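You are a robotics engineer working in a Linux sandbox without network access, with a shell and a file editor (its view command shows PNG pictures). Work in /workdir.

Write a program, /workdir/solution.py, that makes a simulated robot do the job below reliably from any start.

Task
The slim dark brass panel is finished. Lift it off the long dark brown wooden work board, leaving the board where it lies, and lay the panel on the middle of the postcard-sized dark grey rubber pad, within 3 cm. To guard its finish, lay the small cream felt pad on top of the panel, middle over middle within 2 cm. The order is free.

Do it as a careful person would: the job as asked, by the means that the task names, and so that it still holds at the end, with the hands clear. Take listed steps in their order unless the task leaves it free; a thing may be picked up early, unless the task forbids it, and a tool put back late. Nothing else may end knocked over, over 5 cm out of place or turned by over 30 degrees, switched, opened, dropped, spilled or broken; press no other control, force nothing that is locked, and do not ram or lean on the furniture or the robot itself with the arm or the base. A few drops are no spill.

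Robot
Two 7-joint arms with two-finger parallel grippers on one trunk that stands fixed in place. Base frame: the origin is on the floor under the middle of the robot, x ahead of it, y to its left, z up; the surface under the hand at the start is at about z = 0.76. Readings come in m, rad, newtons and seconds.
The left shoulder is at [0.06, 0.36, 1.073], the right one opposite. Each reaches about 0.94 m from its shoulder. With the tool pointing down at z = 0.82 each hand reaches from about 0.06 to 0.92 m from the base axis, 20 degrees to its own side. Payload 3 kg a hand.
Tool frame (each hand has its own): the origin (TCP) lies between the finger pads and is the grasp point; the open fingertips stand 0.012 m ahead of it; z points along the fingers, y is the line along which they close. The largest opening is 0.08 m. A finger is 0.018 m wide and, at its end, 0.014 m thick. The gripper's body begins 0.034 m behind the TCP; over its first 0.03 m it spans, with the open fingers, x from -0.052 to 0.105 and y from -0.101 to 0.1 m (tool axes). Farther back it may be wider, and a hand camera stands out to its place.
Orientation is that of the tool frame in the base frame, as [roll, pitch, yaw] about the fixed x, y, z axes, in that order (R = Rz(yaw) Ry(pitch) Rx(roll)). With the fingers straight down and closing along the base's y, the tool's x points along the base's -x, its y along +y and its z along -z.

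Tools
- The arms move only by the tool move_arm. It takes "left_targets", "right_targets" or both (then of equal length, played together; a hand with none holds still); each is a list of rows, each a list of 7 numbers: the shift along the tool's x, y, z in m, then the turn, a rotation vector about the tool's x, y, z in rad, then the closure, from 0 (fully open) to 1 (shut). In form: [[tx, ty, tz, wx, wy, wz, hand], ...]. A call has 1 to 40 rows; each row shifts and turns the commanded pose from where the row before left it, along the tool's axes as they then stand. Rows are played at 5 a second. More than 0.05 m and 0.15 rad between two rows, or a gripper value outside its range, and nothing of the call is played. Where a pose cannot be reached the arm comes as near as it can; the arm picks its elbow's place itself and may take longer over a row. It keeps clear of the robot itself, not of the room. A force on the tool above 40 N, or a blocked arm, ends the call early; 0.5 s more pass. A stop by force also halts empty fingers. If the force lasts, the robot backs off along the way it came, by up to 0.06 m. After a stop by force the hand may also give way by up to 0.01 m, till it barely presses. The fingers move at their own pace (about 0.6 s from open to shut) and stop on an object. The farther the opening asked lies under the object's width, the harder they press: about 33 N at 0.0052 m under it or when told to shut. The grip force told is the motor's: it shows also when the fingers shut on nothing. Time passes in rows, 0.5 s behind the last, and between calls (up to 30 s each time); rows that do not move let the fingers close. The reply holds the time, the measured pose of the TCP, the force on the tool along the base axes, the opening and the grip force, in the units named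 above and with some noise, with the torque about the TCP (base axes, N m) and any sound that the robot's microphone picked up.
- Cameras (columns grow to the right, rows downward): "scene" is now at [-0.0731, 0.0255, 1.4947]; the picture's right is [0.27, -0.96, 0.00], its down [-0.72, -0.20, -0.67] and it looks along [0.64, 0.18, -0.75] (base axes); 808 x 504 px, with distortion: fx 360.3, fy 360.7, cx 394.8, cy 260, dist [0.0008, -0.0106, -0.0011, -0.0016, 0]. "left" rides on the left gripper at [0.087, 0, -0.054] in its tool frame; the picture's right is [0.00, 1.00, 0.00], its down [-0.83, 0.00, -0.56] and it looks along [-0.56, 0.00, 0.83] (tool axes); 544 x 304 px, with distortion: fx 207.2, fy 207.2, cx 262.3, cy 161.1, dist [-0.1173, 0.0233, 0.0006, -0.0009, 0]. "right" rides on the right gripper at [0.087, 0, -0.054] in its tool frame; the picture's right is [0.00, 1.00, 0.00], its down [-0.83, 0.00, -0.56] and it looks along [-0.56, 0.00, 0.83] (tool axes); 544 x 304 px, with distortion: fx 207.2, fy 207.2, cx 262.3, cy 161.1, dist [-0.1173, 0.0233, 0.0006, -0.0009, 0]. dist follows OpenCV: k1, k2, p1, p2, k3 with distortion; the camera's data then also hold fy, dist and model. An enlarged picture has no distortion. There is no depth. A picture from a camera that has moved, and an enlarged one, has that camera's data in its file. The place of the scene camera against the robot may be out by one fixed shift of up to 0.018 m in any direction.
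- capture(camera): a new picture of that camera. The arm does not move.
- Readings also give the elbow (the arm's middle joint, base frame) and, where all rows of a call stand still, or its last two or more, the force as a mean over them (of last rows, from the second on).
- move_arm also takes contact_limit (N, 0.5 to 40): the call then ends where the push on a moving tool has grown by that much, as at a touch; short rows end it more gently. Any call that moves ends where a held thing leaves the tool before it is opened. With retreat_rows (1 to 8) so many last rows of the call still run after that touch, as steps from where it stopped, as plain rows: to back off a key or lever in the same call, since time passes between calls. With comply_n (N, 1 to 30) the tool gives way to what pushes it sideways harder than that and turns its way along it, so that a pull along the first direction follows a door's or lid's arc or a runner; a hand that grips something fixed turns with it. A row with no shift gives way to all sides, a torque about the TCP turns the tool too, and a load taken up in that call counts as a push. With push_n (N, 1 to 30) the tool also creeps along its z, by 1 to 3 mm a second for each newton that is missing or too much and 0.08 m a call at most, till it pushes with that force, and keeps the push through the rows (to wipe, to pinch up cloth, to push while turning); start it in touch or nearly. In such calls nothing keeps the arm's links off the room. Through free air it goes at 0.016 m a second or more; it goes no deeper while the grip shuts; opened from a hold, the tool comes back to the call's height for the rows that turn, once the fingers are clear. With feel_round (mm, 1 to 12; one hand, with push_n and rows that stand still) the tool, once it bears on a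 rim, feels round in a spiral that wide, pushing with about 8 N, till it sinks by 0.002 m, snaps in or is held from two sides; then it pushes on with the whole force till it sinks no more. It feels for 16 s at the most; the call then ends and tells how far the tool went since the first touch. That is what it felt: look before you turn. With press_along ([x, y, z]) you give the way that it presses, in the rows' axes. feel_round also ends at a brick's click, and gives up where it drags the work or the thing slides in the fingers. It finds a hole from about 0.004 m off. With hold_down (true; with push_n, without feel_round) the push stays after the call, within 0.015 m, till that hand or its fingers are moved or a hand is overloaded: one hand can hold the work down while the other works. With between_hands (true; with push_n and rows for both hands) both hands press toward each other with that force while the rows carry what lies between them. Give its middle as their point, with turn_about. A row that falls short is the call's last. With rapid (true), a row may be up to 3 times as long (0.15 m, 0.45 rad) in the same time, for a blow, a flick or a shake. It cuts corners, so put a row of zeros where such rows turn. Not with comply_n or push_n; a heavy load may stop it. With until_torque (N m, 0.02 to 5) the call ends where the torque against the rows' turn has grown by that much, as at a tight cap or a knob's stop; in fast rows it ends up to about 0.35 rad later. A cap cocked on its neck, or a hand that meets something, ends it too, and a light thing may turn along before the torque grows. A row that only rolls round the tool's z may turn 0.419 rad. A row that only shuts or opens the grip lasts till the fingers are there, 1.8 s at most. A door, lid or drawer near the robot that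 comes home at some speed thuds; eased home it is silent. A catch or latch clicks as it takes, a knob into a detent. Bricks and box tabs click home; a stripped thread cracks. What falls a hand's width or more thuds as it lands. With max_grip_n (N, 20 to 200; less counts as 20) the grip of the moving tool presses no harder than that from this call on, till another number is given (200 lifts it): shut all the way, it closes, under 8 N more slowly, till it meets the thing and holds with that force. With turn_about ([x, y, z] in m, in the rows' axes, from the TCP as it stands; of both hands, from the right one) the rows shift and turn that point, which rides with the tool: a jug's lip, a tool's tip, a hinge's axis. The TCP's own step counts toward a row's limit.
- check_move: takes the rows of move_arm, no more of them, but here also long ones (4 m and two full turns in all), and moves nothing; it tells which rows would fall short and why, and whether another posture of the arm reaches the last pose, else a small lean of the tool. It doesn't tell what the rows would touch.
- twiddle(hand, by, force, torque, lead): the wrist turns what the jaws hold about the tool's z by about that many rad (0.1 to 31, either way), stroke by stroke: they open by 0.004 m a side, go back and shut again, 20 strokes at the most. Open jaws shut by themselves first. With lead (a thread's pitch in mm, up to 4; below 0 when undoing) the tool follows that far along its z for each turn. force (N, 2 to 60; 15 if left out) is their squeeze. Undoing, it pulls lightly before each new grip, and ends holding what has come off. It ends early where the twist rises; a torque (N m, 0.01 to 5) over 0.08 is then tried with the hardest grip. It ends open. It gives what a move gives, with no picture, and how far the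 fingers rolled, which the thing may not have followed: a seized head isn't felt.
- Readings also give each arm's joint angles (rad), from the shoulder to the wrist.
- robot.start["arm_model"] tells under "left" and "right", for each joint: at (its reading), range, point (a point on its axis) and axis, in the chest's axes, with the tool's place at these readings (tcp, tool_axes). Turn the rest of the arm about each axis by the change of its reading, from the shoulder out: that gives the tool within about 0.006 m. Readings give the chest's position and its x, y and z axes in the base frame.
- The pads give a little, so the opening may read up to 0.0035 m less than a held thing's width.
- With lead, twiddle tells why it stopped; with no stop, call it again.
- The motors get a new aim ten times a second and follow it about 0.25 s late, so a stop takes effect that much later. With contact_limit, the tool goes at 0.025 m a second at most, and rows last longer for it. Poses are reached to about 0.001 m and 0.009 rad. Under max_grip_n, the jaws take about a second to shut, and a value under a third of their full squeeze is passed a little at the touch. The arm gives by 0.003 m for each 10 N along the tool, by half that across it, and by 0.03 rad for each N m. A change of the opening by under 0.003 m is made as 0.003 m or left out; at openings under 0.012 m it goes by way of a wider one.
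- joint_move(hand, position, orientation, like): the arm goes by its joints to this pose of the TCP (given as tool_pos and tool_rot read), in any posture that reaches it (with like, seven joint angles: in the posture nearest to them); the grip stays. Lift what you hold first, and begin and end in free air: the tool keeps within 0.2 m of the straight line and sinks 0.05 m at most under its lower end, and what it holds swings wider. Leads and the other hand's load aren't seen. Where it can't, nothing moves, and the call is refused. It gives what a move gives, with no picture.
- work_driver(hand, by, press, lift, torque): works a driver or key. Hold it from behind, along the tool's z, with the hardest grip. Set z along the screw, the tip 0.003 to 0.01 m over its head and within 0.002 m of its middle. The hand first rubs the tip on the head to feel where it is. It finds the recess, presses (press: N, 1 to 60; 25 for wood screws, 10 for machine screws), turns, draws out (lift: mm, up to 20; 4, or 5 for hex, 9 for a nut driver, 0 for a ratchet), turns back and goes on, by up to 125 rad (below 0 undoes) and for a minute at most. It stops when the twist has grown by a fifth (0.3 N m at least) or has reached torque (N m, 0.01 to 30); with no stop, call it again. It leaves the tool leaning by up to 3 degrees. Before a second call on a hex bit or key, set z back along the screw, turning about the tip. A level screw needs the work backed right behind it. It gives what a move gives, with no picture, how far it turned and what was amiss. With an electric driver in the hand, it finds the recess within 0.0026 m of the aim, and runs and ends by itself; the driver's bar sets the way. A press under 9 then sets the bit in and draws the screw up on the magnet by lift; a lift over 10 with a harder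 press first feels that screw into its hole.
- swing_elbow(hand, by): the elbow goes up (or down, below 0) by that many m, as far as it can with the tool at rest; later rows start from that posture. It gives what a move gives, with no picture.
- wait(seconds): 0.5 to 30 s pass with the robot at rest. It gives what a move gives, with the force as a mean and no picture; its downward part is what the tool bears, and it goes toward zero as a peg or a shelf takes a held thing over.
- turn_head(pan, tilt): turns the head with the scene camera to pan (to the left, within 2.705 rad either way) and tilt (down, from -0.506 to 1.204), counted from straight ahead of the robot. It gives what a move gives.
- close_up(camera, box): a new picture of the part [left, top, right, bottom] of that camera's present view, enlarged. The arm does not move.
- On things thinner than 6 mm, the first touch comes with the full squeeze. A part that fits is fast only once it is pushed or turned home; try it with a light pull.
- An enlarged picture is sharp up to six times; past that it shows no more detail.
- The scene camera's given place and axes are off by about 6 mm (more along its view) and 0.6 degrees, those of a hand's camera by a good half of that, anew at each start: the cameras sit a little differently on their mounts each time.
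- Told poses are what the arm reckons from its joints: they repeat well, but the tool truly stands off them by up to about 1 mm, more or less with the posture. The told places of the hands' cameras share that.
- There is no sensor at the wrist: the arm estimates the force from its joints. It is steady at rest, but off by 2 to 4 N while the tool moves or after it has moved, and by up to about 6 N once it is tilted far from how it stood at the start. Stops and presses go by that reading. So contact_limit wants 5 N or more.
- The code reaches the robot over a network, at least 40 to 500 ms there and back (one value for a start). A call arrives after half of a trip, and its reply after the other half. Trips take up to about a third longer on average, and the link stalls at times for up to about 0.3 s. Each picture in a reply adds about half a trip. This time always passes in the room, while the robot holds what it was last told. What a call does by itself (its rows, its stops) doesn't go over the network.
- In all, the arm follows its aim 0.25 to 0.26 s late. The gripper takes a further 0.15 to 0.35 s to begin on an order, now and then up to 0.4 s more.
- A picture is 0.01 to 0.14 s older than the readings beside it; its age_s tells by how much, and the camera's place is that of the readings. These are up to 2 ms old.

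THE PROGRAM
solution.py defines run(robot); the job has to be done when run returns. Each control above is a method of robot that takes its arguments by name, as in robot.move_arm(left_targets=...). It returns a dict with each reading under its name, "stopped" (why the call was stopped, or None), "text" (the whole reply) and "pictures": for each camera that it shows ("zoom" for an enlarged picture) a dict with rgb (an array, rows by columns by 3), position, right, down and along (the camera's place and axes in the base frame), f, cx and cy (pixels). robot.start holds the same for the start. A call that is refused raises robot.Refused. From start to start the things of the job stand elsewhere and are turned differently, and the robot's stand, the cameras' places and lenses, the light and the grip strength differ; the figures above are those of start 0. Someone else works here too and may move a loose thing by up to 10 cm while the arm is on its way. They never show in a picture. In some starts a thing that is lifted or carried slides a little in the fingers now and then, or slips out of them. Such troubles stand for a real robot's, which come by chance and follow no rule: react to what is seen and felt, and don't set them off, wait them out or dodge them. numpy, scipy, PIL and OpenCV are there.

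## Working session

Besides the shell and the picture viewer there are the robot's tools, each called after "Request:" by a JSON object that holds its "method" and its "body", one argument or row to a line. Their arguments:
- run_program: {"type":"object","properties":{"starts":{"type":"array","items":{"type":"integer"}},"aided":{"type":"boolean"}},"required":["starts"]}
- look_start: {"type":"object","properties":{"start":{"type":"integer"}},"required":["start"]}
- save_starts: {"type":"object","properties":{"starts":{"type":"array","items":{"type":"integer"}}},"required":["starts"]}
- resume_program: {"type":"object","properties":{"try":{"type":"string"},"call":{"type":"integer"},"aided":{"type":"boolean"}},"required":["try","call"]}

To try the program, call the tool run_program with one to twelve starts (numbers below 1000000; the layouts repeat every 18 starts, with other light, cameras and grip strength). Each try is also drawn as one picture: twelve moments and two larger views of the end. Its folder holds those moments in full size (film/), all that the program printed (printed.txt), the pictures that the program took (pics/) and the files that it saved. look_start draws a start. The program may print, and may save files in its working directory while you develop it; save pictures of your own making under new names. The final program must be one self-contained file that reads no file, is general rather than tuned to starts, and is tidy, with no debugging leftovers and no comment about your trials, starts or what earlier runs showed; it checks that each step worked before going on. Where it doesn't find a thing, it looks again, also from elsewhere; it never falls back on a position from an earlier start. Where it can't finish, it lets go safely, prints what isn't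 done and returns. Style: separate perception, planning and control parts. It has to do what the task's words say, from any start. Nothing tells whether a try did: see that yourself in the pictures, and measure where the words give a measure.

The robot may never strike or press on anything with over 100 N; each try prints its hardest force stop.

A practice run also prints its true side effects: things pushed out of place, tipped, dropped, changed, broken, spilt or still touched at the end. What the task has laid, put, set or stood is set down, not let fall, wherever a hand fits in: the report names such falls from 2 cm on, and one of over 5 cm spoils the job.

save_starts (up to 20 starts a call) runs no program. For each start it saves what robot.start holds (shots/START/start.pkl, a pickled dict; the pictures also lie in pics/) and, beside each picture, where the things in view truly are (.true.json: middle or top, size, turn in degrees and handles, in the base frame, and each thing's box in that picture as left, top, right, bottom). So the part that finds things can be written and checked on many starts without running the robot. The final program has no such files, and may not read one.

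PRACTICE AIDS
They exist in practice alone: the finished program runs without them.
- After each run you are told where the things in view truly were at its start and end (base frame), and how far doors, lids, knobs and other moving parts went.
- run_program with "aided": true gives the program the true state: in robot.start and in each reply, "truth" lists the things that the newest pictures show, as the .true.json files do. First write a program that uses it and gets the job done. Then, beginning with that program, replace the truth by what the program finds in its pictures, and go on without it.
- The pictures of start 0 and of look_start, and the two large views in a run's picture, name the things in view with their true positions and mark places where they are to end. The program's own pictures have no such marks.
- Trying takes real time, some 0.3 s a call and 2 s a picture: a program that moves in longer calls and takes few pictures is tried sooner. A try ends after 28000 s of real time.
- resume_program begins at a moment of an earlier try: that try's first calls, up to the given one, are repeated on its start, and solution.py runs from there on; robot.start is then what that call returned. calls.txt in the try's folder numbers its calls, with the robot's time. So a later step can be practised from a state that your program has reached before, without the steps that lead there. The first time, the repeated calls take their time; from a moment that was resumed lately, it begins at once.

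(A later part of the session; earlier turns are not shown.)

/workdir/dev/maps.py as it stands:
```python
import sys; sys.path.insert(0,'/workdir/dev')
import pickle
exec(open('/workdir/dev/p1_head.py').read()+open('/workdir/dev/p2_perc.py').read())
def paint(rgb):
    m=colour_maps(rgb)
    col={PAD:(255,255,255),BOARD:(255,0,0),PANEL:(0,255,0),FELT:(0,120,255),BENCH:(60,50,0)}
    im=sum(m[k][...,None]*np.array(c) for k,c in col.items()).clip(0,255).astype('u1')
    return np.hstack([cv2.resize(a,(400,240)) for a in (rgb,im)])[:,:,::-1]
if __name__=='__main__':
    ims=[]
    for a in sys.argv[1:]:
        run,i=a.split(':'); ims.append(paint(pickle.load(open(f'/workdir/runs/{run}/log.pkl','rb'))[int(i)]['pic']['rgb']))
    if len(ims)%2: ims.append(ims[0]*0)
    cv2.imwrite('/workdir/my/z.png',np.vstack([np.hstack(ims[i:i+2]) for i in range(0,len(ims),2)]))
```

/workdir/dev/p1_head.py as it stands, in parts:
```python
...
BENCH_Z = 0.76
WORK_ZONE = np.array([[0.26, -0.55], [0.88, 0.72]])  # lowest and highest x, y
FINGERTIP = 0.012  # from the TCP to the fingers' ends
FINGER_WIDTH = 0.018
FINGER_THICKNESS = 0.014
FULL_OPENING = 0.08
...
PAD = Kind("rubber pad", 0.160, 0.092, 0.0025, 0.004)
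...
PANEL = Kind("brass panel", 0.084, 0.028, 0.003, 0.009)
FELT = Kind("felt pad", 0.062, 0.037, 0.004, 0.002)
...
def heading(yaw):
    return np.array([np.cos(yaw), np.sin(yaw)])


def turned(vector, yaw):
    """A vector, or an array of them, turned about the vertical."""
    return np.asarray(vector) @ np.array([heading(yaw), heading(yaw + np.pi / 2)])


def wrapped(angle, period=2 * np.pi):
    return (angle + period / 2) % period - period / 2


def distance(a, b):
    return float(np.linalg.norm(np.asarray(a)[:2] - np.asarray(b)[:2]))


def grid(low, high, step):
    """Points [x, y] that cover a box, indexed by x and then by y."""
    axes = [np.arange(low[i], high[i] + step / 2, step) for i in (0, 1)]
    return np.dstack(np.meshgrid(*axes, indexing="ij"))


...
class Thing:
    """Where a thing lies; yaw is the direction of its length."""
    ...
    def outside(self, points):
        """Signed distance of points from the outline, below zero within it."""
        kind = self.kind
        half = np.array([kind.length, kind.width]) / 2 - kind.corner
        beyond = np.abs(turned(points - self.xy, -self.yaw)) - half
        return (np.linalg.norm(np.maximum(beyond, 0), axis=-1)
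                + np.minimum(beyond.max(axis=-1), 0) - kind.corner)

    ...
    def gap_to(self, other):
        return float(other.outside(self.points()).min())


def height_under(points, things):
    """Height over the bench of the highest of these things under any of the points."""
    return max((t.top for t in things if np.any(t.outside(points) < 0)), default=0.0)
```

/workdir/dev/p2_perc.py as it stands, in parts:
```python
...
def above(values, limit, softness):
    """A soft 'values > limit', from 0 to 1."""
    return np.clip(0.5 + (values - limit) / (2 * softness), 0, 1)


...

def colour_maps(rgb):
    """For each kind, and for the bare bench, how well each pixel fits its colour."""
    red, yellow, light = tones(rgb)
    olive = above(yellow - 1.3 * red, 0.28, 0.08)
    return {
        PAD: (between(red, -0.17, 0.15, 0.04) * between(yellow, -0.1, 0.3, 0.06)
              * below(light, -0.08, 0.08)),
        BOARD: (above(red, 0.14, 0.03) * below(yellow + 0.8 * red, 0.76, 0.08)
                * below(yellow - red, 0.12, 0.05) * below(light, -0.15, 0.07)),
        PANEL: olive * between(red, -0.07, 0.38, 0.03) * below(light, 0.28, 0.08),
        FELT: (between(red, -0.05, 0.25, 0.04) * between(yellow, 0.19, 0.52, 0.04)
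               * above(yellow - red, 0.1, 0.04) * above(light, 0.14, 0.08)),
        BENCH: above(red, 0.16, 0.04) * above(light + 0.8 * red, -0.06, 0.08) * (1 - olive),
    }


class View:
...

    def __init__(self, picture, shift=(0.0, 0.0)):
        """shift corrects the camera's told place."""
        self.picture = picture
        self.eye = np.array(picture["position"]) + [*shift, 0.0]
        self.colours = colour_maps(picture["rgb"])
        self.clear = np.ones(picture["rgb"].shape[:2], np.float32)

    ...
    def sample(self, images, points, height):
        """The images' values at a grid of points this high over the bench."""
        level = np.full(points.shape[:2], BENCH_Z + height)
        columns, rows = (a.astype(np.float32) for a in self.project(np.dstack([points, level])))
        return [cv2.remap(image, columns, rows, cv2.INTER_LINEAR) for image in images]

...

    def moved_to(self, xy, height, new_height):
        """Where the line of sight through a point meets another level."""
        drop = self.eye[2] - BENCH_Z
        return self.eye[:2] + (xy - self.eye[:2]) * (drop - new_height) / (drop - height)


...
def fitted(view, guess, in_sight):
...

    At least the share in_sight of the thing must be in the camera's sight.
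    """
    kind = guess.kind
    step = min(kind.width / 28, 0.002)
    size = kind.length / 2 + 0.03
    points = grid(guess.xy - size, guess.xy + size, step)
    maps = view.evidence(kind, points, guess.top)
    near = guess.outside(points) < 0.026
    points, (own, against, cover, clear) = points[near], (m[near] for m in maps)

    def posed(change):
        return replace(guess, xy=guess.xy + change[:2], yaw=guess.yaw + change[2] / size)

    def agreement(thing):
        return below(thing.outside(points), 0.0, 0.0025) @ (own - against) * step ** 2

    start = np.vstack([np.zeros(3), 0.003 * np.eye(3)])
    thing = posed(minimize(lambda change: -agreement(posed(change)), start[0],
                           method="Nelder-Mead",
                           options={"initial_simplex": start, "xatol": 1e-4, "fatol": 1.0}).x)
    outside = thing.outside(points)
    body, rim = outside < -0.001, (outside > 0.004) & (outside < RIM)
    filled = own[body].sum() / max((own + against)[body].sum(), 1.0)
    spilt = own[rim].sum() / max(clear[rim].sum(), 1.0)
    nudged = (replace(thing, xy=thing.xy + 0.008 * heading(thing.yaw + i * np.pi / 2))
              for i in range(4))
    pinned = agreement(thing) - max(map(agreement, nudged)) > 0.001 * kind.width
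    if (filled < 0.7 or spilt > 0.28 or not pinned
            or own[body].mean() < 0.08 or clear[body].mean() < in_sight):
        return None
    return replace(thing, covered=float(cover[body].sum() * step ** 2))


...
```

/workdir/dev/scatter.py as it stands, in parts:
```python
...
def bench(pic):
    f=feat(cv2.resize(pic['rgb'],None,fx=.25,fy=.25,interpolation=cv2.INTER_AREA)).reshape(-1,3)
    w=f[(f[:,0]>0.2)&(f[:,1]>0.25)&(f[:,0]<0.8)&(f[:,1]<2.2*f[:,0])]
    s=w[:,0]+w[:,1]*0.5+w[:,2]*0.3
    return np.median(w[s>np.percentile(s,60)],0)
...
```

View /workdir/my/z.png

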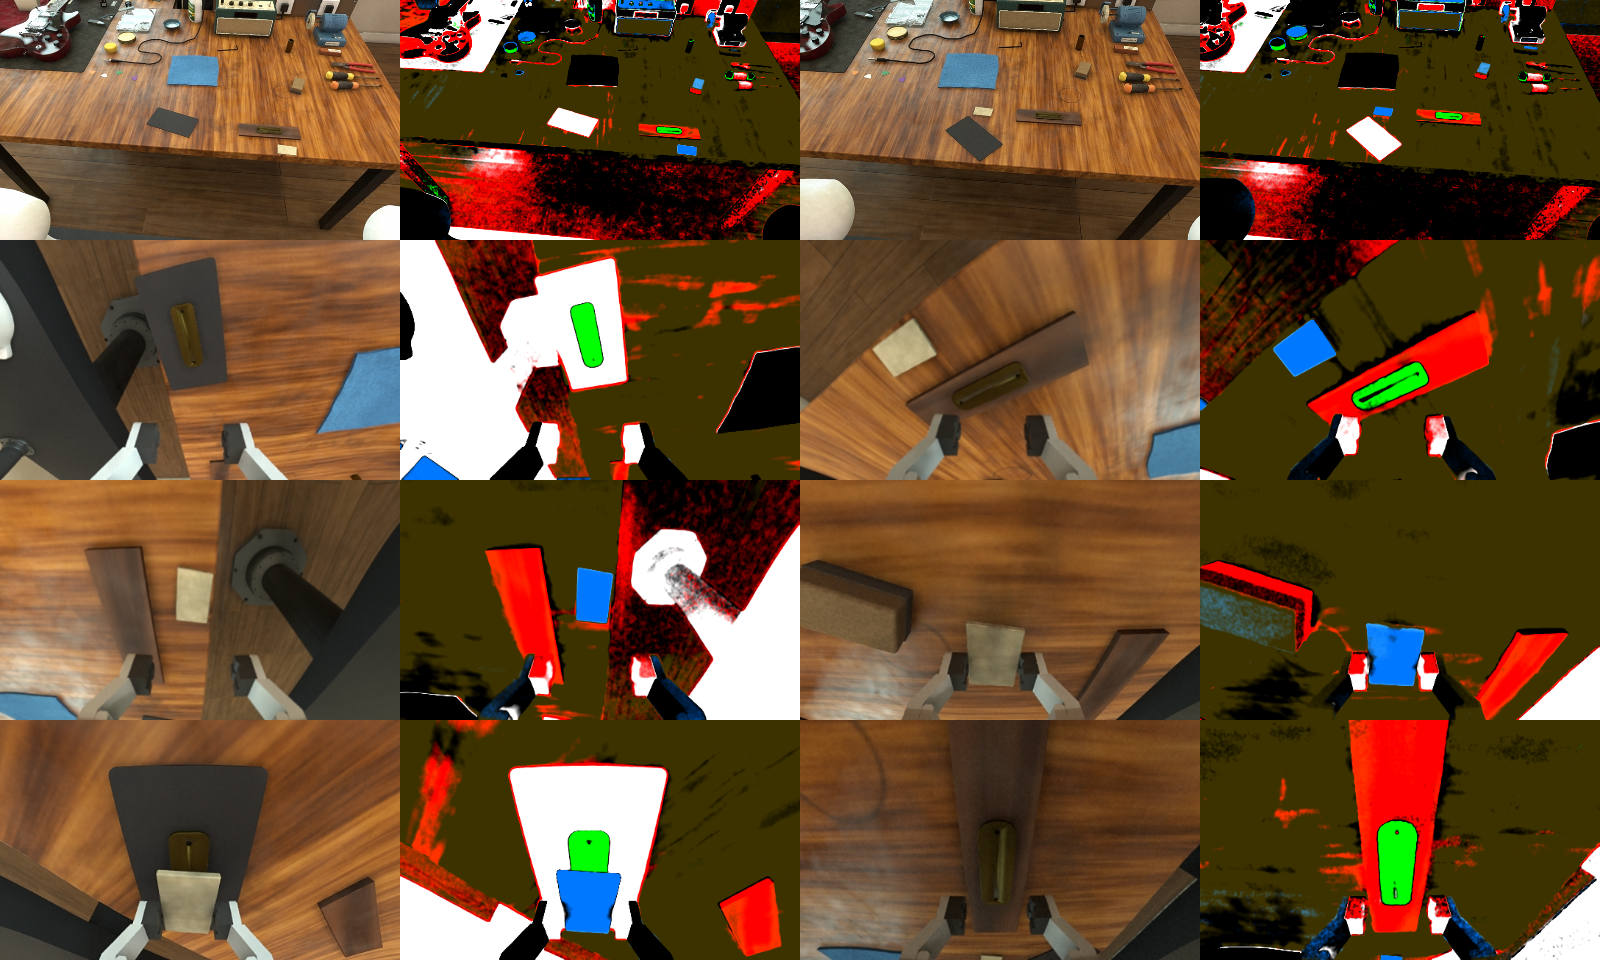

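```bash
cd /workdir; python3 - <<'EOF'
s=open('dev/p2_perc.py').read()
s=s.replace('''def colour_maps(rgb):
    """For each kind, and for the bare bench, how well each pixel fits its colour."""
''','''def colour_maps(rgb, felt_in_shade):
    """For each kind, and for the bare bench, how well each pixel fits its colour."""
''')
s=s.replace("above(light, 0.14, 0.08)),","above(light, 0.1 if felt_in_shade else 0.36, 0.08)),")
s=s.replace("def __init__(self, picture, shift=(0.0, 0.0)):","def __init__(self, picture, shift=(0.0, 0.0), felt_in_shade=False):")
s=s.replace('colour_maps(picture["rgb"])','colour_maps(picture["rgb"], felt_in_shade)')
s=s.replace('''    near = guess.outside(points) < 0.026
    points, (own, against, cover, clear) = points[near], (m[near] for m in maps)
''','''    ground, = view.sample([view.ground_for(kind) * view.clear], points, guess.top)
    near = guess.outside(points) < 0.026
    points, own, against, cover, clear, ground = (m[near] for m in (points, *maps, ground))
''')
s=s.replace('''    def moved_to(self''','''    def ground_for(self, kind):
        """How well each pixel fits what may lie round a thing of this kind."""
        return np.minimum(sum(self.colours[k] for k in self.colours if k != kind), 1)

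    def moved_to(self''')
s=s.replace('''    nudged = (''','''    on_bench = ground[rim].sum() / max(clear[rim].sum(), 1.0)
    nudged = (''')
s=s.replace('''    if (filled < 0.7 or spilt > 0.28 or not pinned
            or own[body].mean() < 0.08 or clear[body].mean() < in_sight):''','''    if (filled < 0.7 or spilt > 0.28 or on_bench < 0.45 or not pinned
            or own[body].mean() < 0.08 or clear[body].mean() < in_sight):''')
open('dev/p2_perc.py','w').write(s)
m=open('dev/maps.py').read().replace("colour_maps(rgb)","colour_maps(rgb,False)"); open('dev/maps.py','w').write(m)
EOF
cat > dev/p3_plan.py <<'EOF'
# ------------------------------------------------------------------ planning

REACH = 0.78  # from a shoulder, on the level, with the fingers pointing down
PANEL_MARGIN = 0.018  # well within the 3 cm that the task allows
FELT_MARGIN = 0.013  # well within its 2 cm
FELT_MARGIN_ACROSS = 0.008  # further out, the felt would tip off the slim panel
LEAST_BITE = 0.0015  # of a thing's edge that the fingers need for a hold


def lies_on(upper, lower):
    return upper.gap_to(lower) < -0.002 and lower.covered > upper.covered


def panel_in_place(known):
    panel, felt = known[PANEL], known[FELT]
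    return distance(panel.xy, known[PAD].xy) <= PANEL_MARGIN and not lies_on(panel, felt)


def felt_in_place(known):
    panel, felt = known[PANEL], known[FELT]
    along, across = turned(felt.xy - panel.xy, -panel.yaw)
    return (np.hypot(along, across) <= FELT_MARGIN and abs(across) <= FELT_MARGIN_ACROSS
            and lies_on(felt, panel))


def next_move(known, laid):
    """The kind to move and the kind to lay it on (None: aside); None when all is done.

    laid holds the kinds that the hand has set down on their goals; one that merely fell
    there is laid again.
    """
    pad, panel, felt = known[PAD], known[PANEL], known[FELT]
    if PANEL in laid and panel_in_place(known):
        return None if FELT in laid and felt_in_place(known) else (FELT, PANEL)
    felt_in_way = felt.gap_to(Thing(PANEL, pad.xy, pad.yaw)) < 0.01
    if lies_on(panel, felt):
        return (PANEL, None) if felt_in_way else (PANEL, PAD)
    return (FELT, None) if felt_in_way or lies_on(felt, panel) else (PANEL, PAD)


def choose_hand(shoulders, source, goal):
    """The side that is to lift a thing, and whether it also reaches the goal."""
    def stretch(side):
        return max(distance(shoulders[side], source), distance(shoulders[side], goal))

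    side = min(shoulders, key=stretch)
    if stretch(side) <= REACH:
        return side, True
    return min(shoulders, key=lambda side: distance(shoulders[side], source)), False


def room_at(points, bench, others):
    """Distance from points to the nearest thing, clutter or edge of the bench."""
    cells = np.rint((points - WORK_ZONE[0]) / MAP_STEP).astype(int)
    cells = np.clip(cells, 0, np.array(bench.shape) - 1)
    return np.min([bench[cells[..., 0], cells[..., 1]], *(t.outside(points) for t in others)], axis=0)


def free_place(bench, others, shoulders, near):
    """A roomy place on the bare bench that both hands reach, close to a given point."""
    points = grid(*WORK_ZONE, 0.01).reshape(-1, 2)
    for shoulder in shoulders.values():
        points = points[np.linalg.norm(points - shoulder, axis=1) < REACH - 0.05]
    score = (np.minimum(room_at(points, bench, others), 0.1)
             - 0.08 * np.linalg.norm(points - near, axis=1))
    return points[np.argmax(score)]


@dataclass(frozen=True, eq=False)
class Grasp:
    """A pinch from above; the fingers close at right angles to yaw."""

    xy: np.ndarray
    yaw: float
    span: float  # the thing's size between the fingers
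    opening: float
    landing: float  # height over the bench at which the open fingers touch down
    level: float  # height over the bench at which they can close freely
    bite: float  # how much of the thing's edge they then take

    def resembles(self, other):
        return (distance(self.xy, other.xy) < 0.005
                and abs(wrapped(self.yaw - other.yaw, np.pi)) < 0.2)


def grasp_at(thing, others, turn, shift, play):
    """The pinch at a shift from the thing's middle, with this play beside each finger."""
    kind = thing.kind
    span = kind.length if turn else kind.width
    yaw = thing.yaw + turn
    xy = thing.xy + shift * heading(yaw)

    def height(inner, outer, margin):
        half = FINGER_WIDTH / 2 + margin
        strip = grid([-half, inner], [half, outer + margin], 0.002).reshape(-1, 2)
        return height_under(xy + turned(np.vstack([strip, -strip]), yaw), others)

    inner = span / 2 + play
    level = height(span / 2 - 0.002, inner + FINGER_THICKNESS, 0.002)
    bite = min(height(0.0, span / 2 - 0.004, 0.0) + kind.thickness - level, kind.thickness)
    return Grasp(xy, yaw, span, 2 * inner, height(inner, inner + FINGER_THICKNESS, 0.0), level, bite)


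def plan_grasp(thing, others, failed=()):
    """The pinch that takes most of the thing's edge, near its middle if the room allows."""
    kind = thing.kind
    options = []
    for turn, span, side in ((0.0, kind.width, kind.length), (np.pi / 2, kind.length, kind.width)):
        for shift in np.arange(-4, 5) * 0.007:
            for play in (0.007, 0.004):
                if abs(shift) > side / 2 - kind.corner - 0.004 or span + 2 * play > FULL_OPENING:
                    continue
                grasp = grasp_at(thing, others, turn, shift, play)
                cost = (-10 * grasp.bite + 0.2 * abs(shift) - play + 0.003 * turn
                        + 0.004 * sum(map(grasp.resembles, failed)))
                options.append((cost, grasp))
    return min(options, key=lambda option: option[0])[1]


def plan_slide(thing, others, bench):
    """The shortest shift along the bench that brings a hemmed-in thing into the open."""
    def crowding(at):
        points = at.points(0.005)
        return sum(np.maximum(0.025 - t.outside(points), 0).mean() for t in others)

    shifts = [length * heading(yaw) for length in (0.03, 0.045, 0.06)
              for yaw in np.arange(12) * np.pi / 6]

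    def cost(shift):
        on_the_way = [crowding(replace(thing, xy=thing.xy + share * shift)) for share in (0.3, 0.6, 1)]
        off_bench = max(0.04 - room_at(thing.xy + shift, bench, []), 0)
        return np.mean(on_the_way) + on_the_way[-1] + 0.02 * np.linalg.norm(shift) + 0.1 * off_bench

    return min(shifts, key=cost)


def hand_over(goal_xy, hand_yaw, offset):
    """Where the TCP goes to bring a thing held at an offset along the hand over a goal."""
    return goal_xy - offset * heading(hand_yaw)


EOF
cat > dev/p4_ctrl.py <<'EOF'
# ------------------------------------------------------------------- control

LOOK = 0.085  # heights of the fingertips over the bench
LAST_LOOK = 0.04
CARRY = 0.03
OVERVIEW = 0.19
PARKED = 0.28
PARK_XY = np.array([0.35, 0.62])  # of the left hand; the right one mirrors it
CAMERA_BEHIND = 0.087  # a hand's camera sits this far behind its TCP
TOUCH_FORCE = 6.0
GRIP_FORCE = {PANEL: 200.0, FELT: 25.0}  # 200 leaves the grip its full squeeze


class Setback(Exception):
    """A step did not work out; the job looks again and plans anew."""


def pointing_down(yaw):
    return Rotation.from_euler("xyz", [np.pi, 0.0, np.pi + yaw])


class Arm:
    """One arm, always with its fingers pointing down; yaw 0 has its camera behind the hand."""

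    def __init__(self, robot, side):
        self.robot, self.side = robot, side
        self.sign = 1 if side == "left" else -1
        self.reading = robot.start
        self.shoulder = (np.array(robot.start["chest position"])
                         + robot.start["arm_model"][side]["point"][0])[:2]
        self.yaw = wrapped(self.read("tool_rot")[2] - np.pi)
        self.opening = FULL_OPENING
        self.span = None  # of the thing in the fingers
        self.camera_error = None

    def read(self, name):
        return np.array(self.reading[f"{self.side}_{name}"])

    @property
    def xy(self):
        return self.read("tool_pos")[:2]

    @property
    def height(self):
        return self.read("tool_pos")[2] - FINGERTIP - BENCH_Z

    @property
    def rotation(self):
        return Rotation.from_euler("xyz", self.read("tool_rot"))

    @property
    def holding(self):
        return self.span is not None and -0.007 < self.read("finger_gap") - self.span < 0.004

    def reaches(self, xy):
        return distance(xy, self.shoulder) <= REACH + 0.02

    def easy_yaw(self, xy):
        """The yaw at which the wrist has room to turn both ways."""
        return np.arctan2(*(xy - self.shoulder)[::-1]) - 0.6 * self.sign

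    def yaw_along(self, axis, xy):
        """The yaw along an axis that needs the least turn and suits the wrist at xy."""
        easy = self.easy_yaw(xy)
        nearest = easy + wrapped(axis - easy, np.pi)
        options = [yaw for yaw in nearest + np.array([0, -np.pi, np.pi]) if abs(yaw - easy) < 1.9]
        return min(options, key=lambda yaw: abs(yaw - self.yaw))

    def play(self, poses, **options):
        """Goes through poses (xy, height, yaw), one a row; tells why it stopped early, if so."""
        position, rotation = self.read("tool_pos"), self.rotation
        rows = []
        for xy, height, yaw in poses:
            target, attitude = np.append(xy, BENCH_Z + FINGERTIP + height), pointing_down(yaw)
            rows.append([*rotation.inv().apply(target - position),
                         *(rotation.inv() * attitude).as_rotvec()])
            position, rotation = target, attitude
        return self.send(rows, **options)

    def send(self, rows, **options):
        closure = 1 - self.opening / FULL_OPENING
        for first in range(0, len(rows), 12 if False else 40):
            part = [[*map(float, row), float(closure)] for row in rows[first:first + 40]]
            self.reading = self.robot.move_arm(**{f"{self.side}_targets": part}, **options)
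            turn = self.read("tool_rot")[2] - np.pi - self.yaw
            self.yaw += wrapped(turn, 2 * np.pi) if False else 0
            if self.reading["stopped"]:
                break
        return self.reading["stopped"]
EOF
echo
```

```text
(no output)
```

```bash
cd /workdir; ls; ls dev; cat dev/p1_head.py; cat dev/p2_perc.py
```

```text
dev
my
pics
runs
shots
solution.py
start0
common.py
evalp.py
maps.py
mosaic.py
p1_head.py
p2_perc.py
p3_plan.py
p4_ctrl.py
scatter.py
stats.py
stats2.py
"""Lay the brass panel on the middle of the rubber pad and the felt pad on the panel.

Perception  finds the four flat things as outlines of known size in any picture.
Planning    chooses the next move, the hand, the grasp and free places on the bench.
Control     moves the arms, feels for surfaces and grips.
Job         ties them together: look, move one thing, look again, until all is in place.

Lengths are in metres and angles in radians, in the base frame.
"""
from dataclasses import dataclass, replace

import cv2
import numpy as np
from scipy.optimize import minimize
from scipy.spatial.transform import Rotation

BENCH_Z = 0.76
WORK_ZONE = np.array([[0.26, -0.55], [0.88, 0.72]])  # lowest and highest x, y
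FINGERTIP = 0.012  # from the TCP to the fingers' ends
FINGER_WIDTH = 0.018
FINGER_THICKNESS = 0.014
FULL_OPENING = 0.08


@dataclass(frozen=True)
class Kind:
    name: str
    length: float
    width: float
    thickness: float
    corner: float  # radius of the corners


PAD = Kind("rubber pad", 0.160, 0.092, 0.0025, 0.004)
BOARD = Kind("work board", 0.200, 0.054, 0.007, 0.001)
PANEL = Kind("brass panel", 0.084, 0.028, 0.003, 0.009)
FELT = Kind("felt pad", 0.062, 0.037, 0.004, 0.002)
KINDS = (PAD, BOARD, PANEL, FELT)  # what carries comes before what lies on it
MAY_COVER = {PAD: (PANEL, FELT), BOARD: (PANEL, FELT), PANEL: (FELT,), FELT: (PANEL,)}


def heading(yaw):
    return np.array([np.cos(yaw), np.sin(yaw)])


def turned(vector, yaw):
    """A vector, or an array of them, turned about the vertical."""
    return np.asarray(vector) @ np.array([heading(yaw), heading(yaw + np.pi / 2)])


def wrapped(angle, period=2 * np.pi):
    return (angle + period / 2) % period - period / 2


def distance(a, b):
    return float(np.linalg.norm(np.asarray(a)[:2] - np.asarray(b)[:2]))


def grid(low, high, step):
    """Points [x, y] that cover a box, indexed by x and then by y."""
    axes = [np.arange(low[i], high[i] + step / 2, step) for i in (0, 1)]
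    return np.dstack(np.meshgrid(*axes, indexing="ij"))


@dataclass(frozen=True, eq=False)
class Thing:
    """Where a thing lies; yaw is the direction of its length."""

    kind: Kind
    xy: np.ndarray
    yaw: float
    base: float = 0.0  # height of its underside over the bench
    covered: float = 0.0  # area of it that lies under another thing

    @property
    def top(self):
        return self.base + self.kind.thickness

    def outside(self, points):
        """Signed distance of points from the outline, below zero within it."""
        kind = self.kind
        half = np.array([kind.length, kind.width]) / 2 - kind.corner
        beyond = np.abs(turned(points - self.xy, -self.yaw)) - half
        return (np.linalg.norm(np.maximum(beyond, 0), axis=-1)
                + np.minimum(beyond.max(axis=-1), 0) - kind.corner)

    def points(self, step=0.003):
        half = np.array([self.kind.length, self.kind.width]) / 2
        return self.xy + turned(grid(-half, half, step).reshape(-1, 2), self.yaw)

    def gap_to(self, other):
        return float(other.outside(self.points()).min())


def height_under(points, things):
    """Height over the bench of the highest of these things under any of the points."""
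    return max((t.top for t in things if np.any(t.outside(points) < 0)), default=0.0)


# ---------------------------------------------------------------- perception

BENCH = "bench"
WOOD_RED, WOOD_YELLOW = 0.485, 0.73  # the bench top's tones under neutral light
RIM = 0.012  # width of the band round a thing that must not have its colour


def above(values, limit, softness):
    """A soft 'values > limit', from 0 to 1."""
    return np.clip(0.5 + (values - limit) / (2 * softness), 0, 1)


def below(values, limit, softness):
    return 1 - above(values, limit, softness)


def between(values, low, high, softness):
    return above(values, low, softness) * below(values, high, softness)


def tones(rgb):
    """Redness, yellowness and lightness as log ratios, freed of exposure and colour cast.

    The wooden bench top fills much of every picture and serves as the reference; its
    more vivid part is used, which is free of glare.
    """
    log = np.log(cv2.GaussianBlur(rgb.astype(np.float32), (0, 0), 1.0) + 6)
    red, yellow, light = log[..., 0] - log[..., 1], log[..., 1] - log[..., 2], log[..., 1]
    wood = (red > 0.15) & (red < 0.8) & (yellow > 0.2) & (yellow < 2.4 * red)
    if wood.mean() < 0.02:
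        return red, yellow, light - np.median(light)
    vividness = red + 0.5 * yellow + 0.3 * light
    wood &= vividness >= np.percentile(vividness[wood], 65)
    extra_red = np.median(red[wood]) - WOOD_RED
    extra_yellow = np.median(yellow[wood]) - WOOD_YELLOW
    return (red - 1.15 * extra_red + 0.3 * extra_yellow, yellow - 0.5 * extra_red,
            light - np.median(light[wood]))


def colour_maps(rgb, felt_in_shade):
    """For each kind, and for the bare bench, how well each pixel fits its colour."""
    red, yellow, light = tones(rgb)
    olive = above(yellow - 1.3 * red, 0.28, 0.08)
    return {
        PAD: (between(red, -0.17, 0.15, 0.04) * between(yellow, -0.1, 0.3, 0.06)
              * below(light, -0.08, 0.08)),
        BOARD: (above(red, 0.14, 0.03) * below(yellow + 0.8 * red, 0.76, 0.08)
                * below(yellow - red, 0.12, 0.05) * below(light, -0.15, 0.07)),
        PANEL: olive * between(red, -0.07, 0.38, 0.03) * below(light, 0.28, 0.08),
        FELT: (between(red, -0.05, 0.25, 0.04) * between(yellow, 0.19, 0.52, 0.04)
               * above(yellow - red, 0.1, 0.04) * above(light, 0.1 if felt_in_shade else 0.36, 0.08)),
        BENCH: above(red, 0.16, 0.04) * above(light + 0.8 * red, -0.06, 0.08) * (1 - olive),
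    }


class View:
    """One picture, read as a map of level planes near the bench top."""

    def __init__(self, picture, shift=(0.0, 0.0), felt_in_shade=False):
        """shift corrects the camera's told place."""
        self.picture = picture
        self.eye = np.array(picture["position"]) + [*shift, 0.0]
        self.colours = colour_maps(picture["rgb"], felt_in_shade)
        self.clear = np.ones(picture["rgb"].shape[:2], np.float32)

    def hide(self, corners):
        """Marks what lies behind a convex body as out of sight."""
        outline = np.stack(self.project(corners), axis=-1).astype(np.int32)
        cv2.fillConvexPoly(self.clear, cv2.convexHull(outline), 0.0)

    def project(self, points):
        """Pixel columns and rows of points; far off the picture for those it cannot show."""
        picture = self.picture
        rays = points - self.eye
        depth = np.maximum(rays @ picture["along"], 1e-3)
        x, y = rays @ picture["right"] / depth, rays @ picture["down"] / depth
        reach = np.maximum(np.hypot(x, y) / 2.2, 1.0)  # the lens model holds only this far out
        x, y = x / reach, y / reach
        k1, k2, p1, p2, k3 = picture.get("dist", np.zeros(5))
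        r2 = x * x + y * y
        radial = 1 + r2 * (k1 + r2 * (k2 + r2 * k3))
        column = x * radial + 2 * p1 * x * y + p2 * (r2 + 2 * x * x)
        row = y * radial + 2 * p2 * x * y + p1 * (r2 + 2 * y * y)
        return (picture["cx"] + picture["f"] * column * reach,
                picture["cy"] + picture.get("fy", picture["f"]) * row * reach)

    def sample(self, images, points, height):
        """The images' values at a grid of points this high over the bench."""
        level = np.full(points.shape[:2], BENCH_Z + height)
        columns, rows = (a.astype(np.float32) for a in self.project(np.dstack([points, level])))
        return [cv2.remap(image, columns, rows, cv2.INTER_LINEAR) for image in images]

    def evidence(self, kind, points, height):
        """Per point: has the kind's colour, speaks against it, is covered, is in sight."""
        covers = sum(self.colours[other] for other in MAY_COVER[kind])
        covers = cv2.dilate(covers, np.ones((5, 5), np.uint8))  # with their blurred edges
        own, cover, clear = self.sample([self.colours[kind], covers, self.clear], points, height)
        own, cover = own * clear, np.minimum(cover, 1 - own) * clear
        return own, clear - own - cover, cover, clear

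    def ground_for(self, kind):
        """How well each pixel fits what may lie round a thing of this kind."""
        return np.minimum(sum(self.colours[k] for k in self.colours if k != kind), 1)

    def moved_to(self, xy, height, new_height):
        """Where the line of sight through a point meets another level."""
        drop = self.eye[2] - BENCH_Z
        return self.eye[:2] + (xy - self.eye[:2]) * (drop - new_height) / (drop - height)


def candidates(view, kind, zone, height, count=3):
    """The best rough fits of a kind's outline to its colour within a zone."""
    step = min(kind.width / 9, 0.005)
    size = np.ceil((np.hypot(kind.length, kind.width) / 2 + RIM) / step) * step
    points = grid(zone[0] - size, zone[1] + size, step)
    own, against, _, _ = view.evidence(kind, points, height)
    patch = grid([-size, -size], [size, size], step)
    yaws = np.linspace(0, np.pi, 24, endpoint=False)
    scores = []
    for yaw in yaws:
        outside = Thing(kind, np.zeros(2), yaw).outside(patch)
        body = (outside < 0).astype(np.float32)
        rim = ((outside > step) & (outside < RIM + step)).astype(np.float32)
        scores.append(cv2.matchTemplate(own - against, body / body.sum(), cv2.TM_CCORR)
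                      - 2 * cv2.matchTemplate(own, rim / rim.sum(), cv2.TM_CCORR))
    best, turn = np.max(scores, axis=0), np.argmax(scores, axis=0)
    middle = len(patch) // 2
    centres = points[middle:middle + best.shape[0], middle:middle + best.shape[1]]
    for _ in range(count):
        peak = np.unravel_index(np.argmax(best), best.shape)
        if best[peak] < 0.04:
            return
        yield centres[peak], yaws[turn[peak]]
        best[np.linalg.norm(centres - centres[peak], axis=-1) < kind.length / 2] = -1


def fitted(view, guess, in_sight):
    """The outline near a guess that fits best, or None if the picture does not bear it out.

    At least the share in_sight of the thing must be in the camera's sight.
    """
    kind = guess.kind
    step = min(kind.width / 28, 0.002)
    size = kind.length / 2 + 0.03
    points = grid(guess.xy - size, guess.xy + size, step)
    maps = view.evidence(kind, points, guess.top)
    ground, = view.sample([view.ground_for(kind) * view.clear], points, guess.top)
    near = guess.outside(points) < 0.026
    points, own, against, cover, clear, ground = (m[near] for m in (points, *maps, ground))

    def posed(change):
        return replace(guess, xy=guess.xy + change[:2], yaw=guess.yaw + change[2] / size)

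    def agreement(thing):
        return below(thing.outside(points), 0.0, 0.0025) @ (own - against) * step ** 2

    start = np.vstack([np.zeros(3), 0.003 * np.eye(3)])
    thing = posed(minimize(lambda change: -agreement(posed(change)), start[0],
                           method="Nelder-Mead",
                           options={"initial_simplex": start, "xatol": 1e-4, "fatol": 1.0}).x)
    outside = thing.outside(points)
    body, rim = outside < -0.001, (outside > 0.004) & (outside < RIM)
    filled = own[body].sum() / max((own + against)[body].sum(), 1.0)
    spilt = own[rim].sum() / max(clear[rim].sum(), 1.0)
    on_bench = ground[rim].sum() / max(clear[rim].sum(), 1.0)
    nudged = (replace(thing, xy=thing.xy + 0.008 * heading(thing.yaw + i * np.pi / 2))
              for i in range(4))
    pinned = agreement(thing) - max(map(agreement, nudged)) > 0.001 * kind.width
    if (filled < 0.7 or spilt > 0.28 or on_bench < 0.45 or not pinned
            or own[body].mean() < 0.08 or clear[body].mean() < in_sight):
        return None
    return replace(thing, covered=float(cover[body].sum() * step ** 2))


def find(view, kind, zone, known, in_sight):
    """A thing of this kind within a zone, resting on the bench or on what is known there."""
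    carriers = [known[k] for k in KINDS[:KINDS.index(kind)] if k in known and kind in MAY_COVER[k]]
    height = known[kind].top if kind in known else kind.thickness
    for xy, yaw in candidates(view, kind, zone, height):
        base = height_under(xy, carriers)
        xy = view.moved_to(xy, height, base + kind.thickness)
        thing = fitted(view, Thing(kind, xy, yaw, base), in_sight)
        if thing is not None:
            return thing
    return None


def zone_around(xy, radius):
    return np.clip([np.asarray(xy)[:2] - radius, np.asarray(xy)[:2] + radius], *WORK_ZONE)


def box_corners(xs, ys, zs):
    return np.array([[x, y, z] for x in xs for y in ys for z in zs])


def finger_bodies(gap):
    """The two fingers as convex bodies in the tool frame, a little oversize."""
    inner = gap / 2 - 0.002
    tip = box_corners((-0.012, 0.012), (inner, inner + 0.02), (-0.012, 0.015))
    root = box_corners((-0.014, 0.016), (inner + 0.004, inner + 0.036), (-0.045,))
    finger = np.vstack([tip, root])
    return [finger, finger * [1, -1, 1]]


def bench_room(view, points, step):
    """For a grid of points, the distance to the nearest spot that is not bare bench."""
    bare, = view.sample([cv2.blur(view.colours[BENCH], (5, 5))], points, 0.0)
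    bare = np.pad((bare > 0.4).astype(np.uint8), 1)
    return cv2.distanceTransform(bare, cv2.DIST_L2, 5)[1:-1, 1:-1] * step


def camera_error(first, first_yaw, second, second_yaw):
    """A hand camera's offset in the hand's own axes, or None if it cannot be told.

    first and second are the things seen with the hand turned two ways. The offset turns
    with the hand, while the things stay where they are.
    """
    turning = (turned(np.eye(2), first_yaw) - turned(np.eye(2), second_yaw)).T
    errors = [np.linalg.solve(turning, first[kind].xy - second[kind].xy)
              for kind in (PAD, PANEL, FELT) if kind in first and kind in second]
    errors = [error for error in errors if np.linalg.norm(error) < 0.013]
    return np.median(errors, axis=0) if errors else None
```

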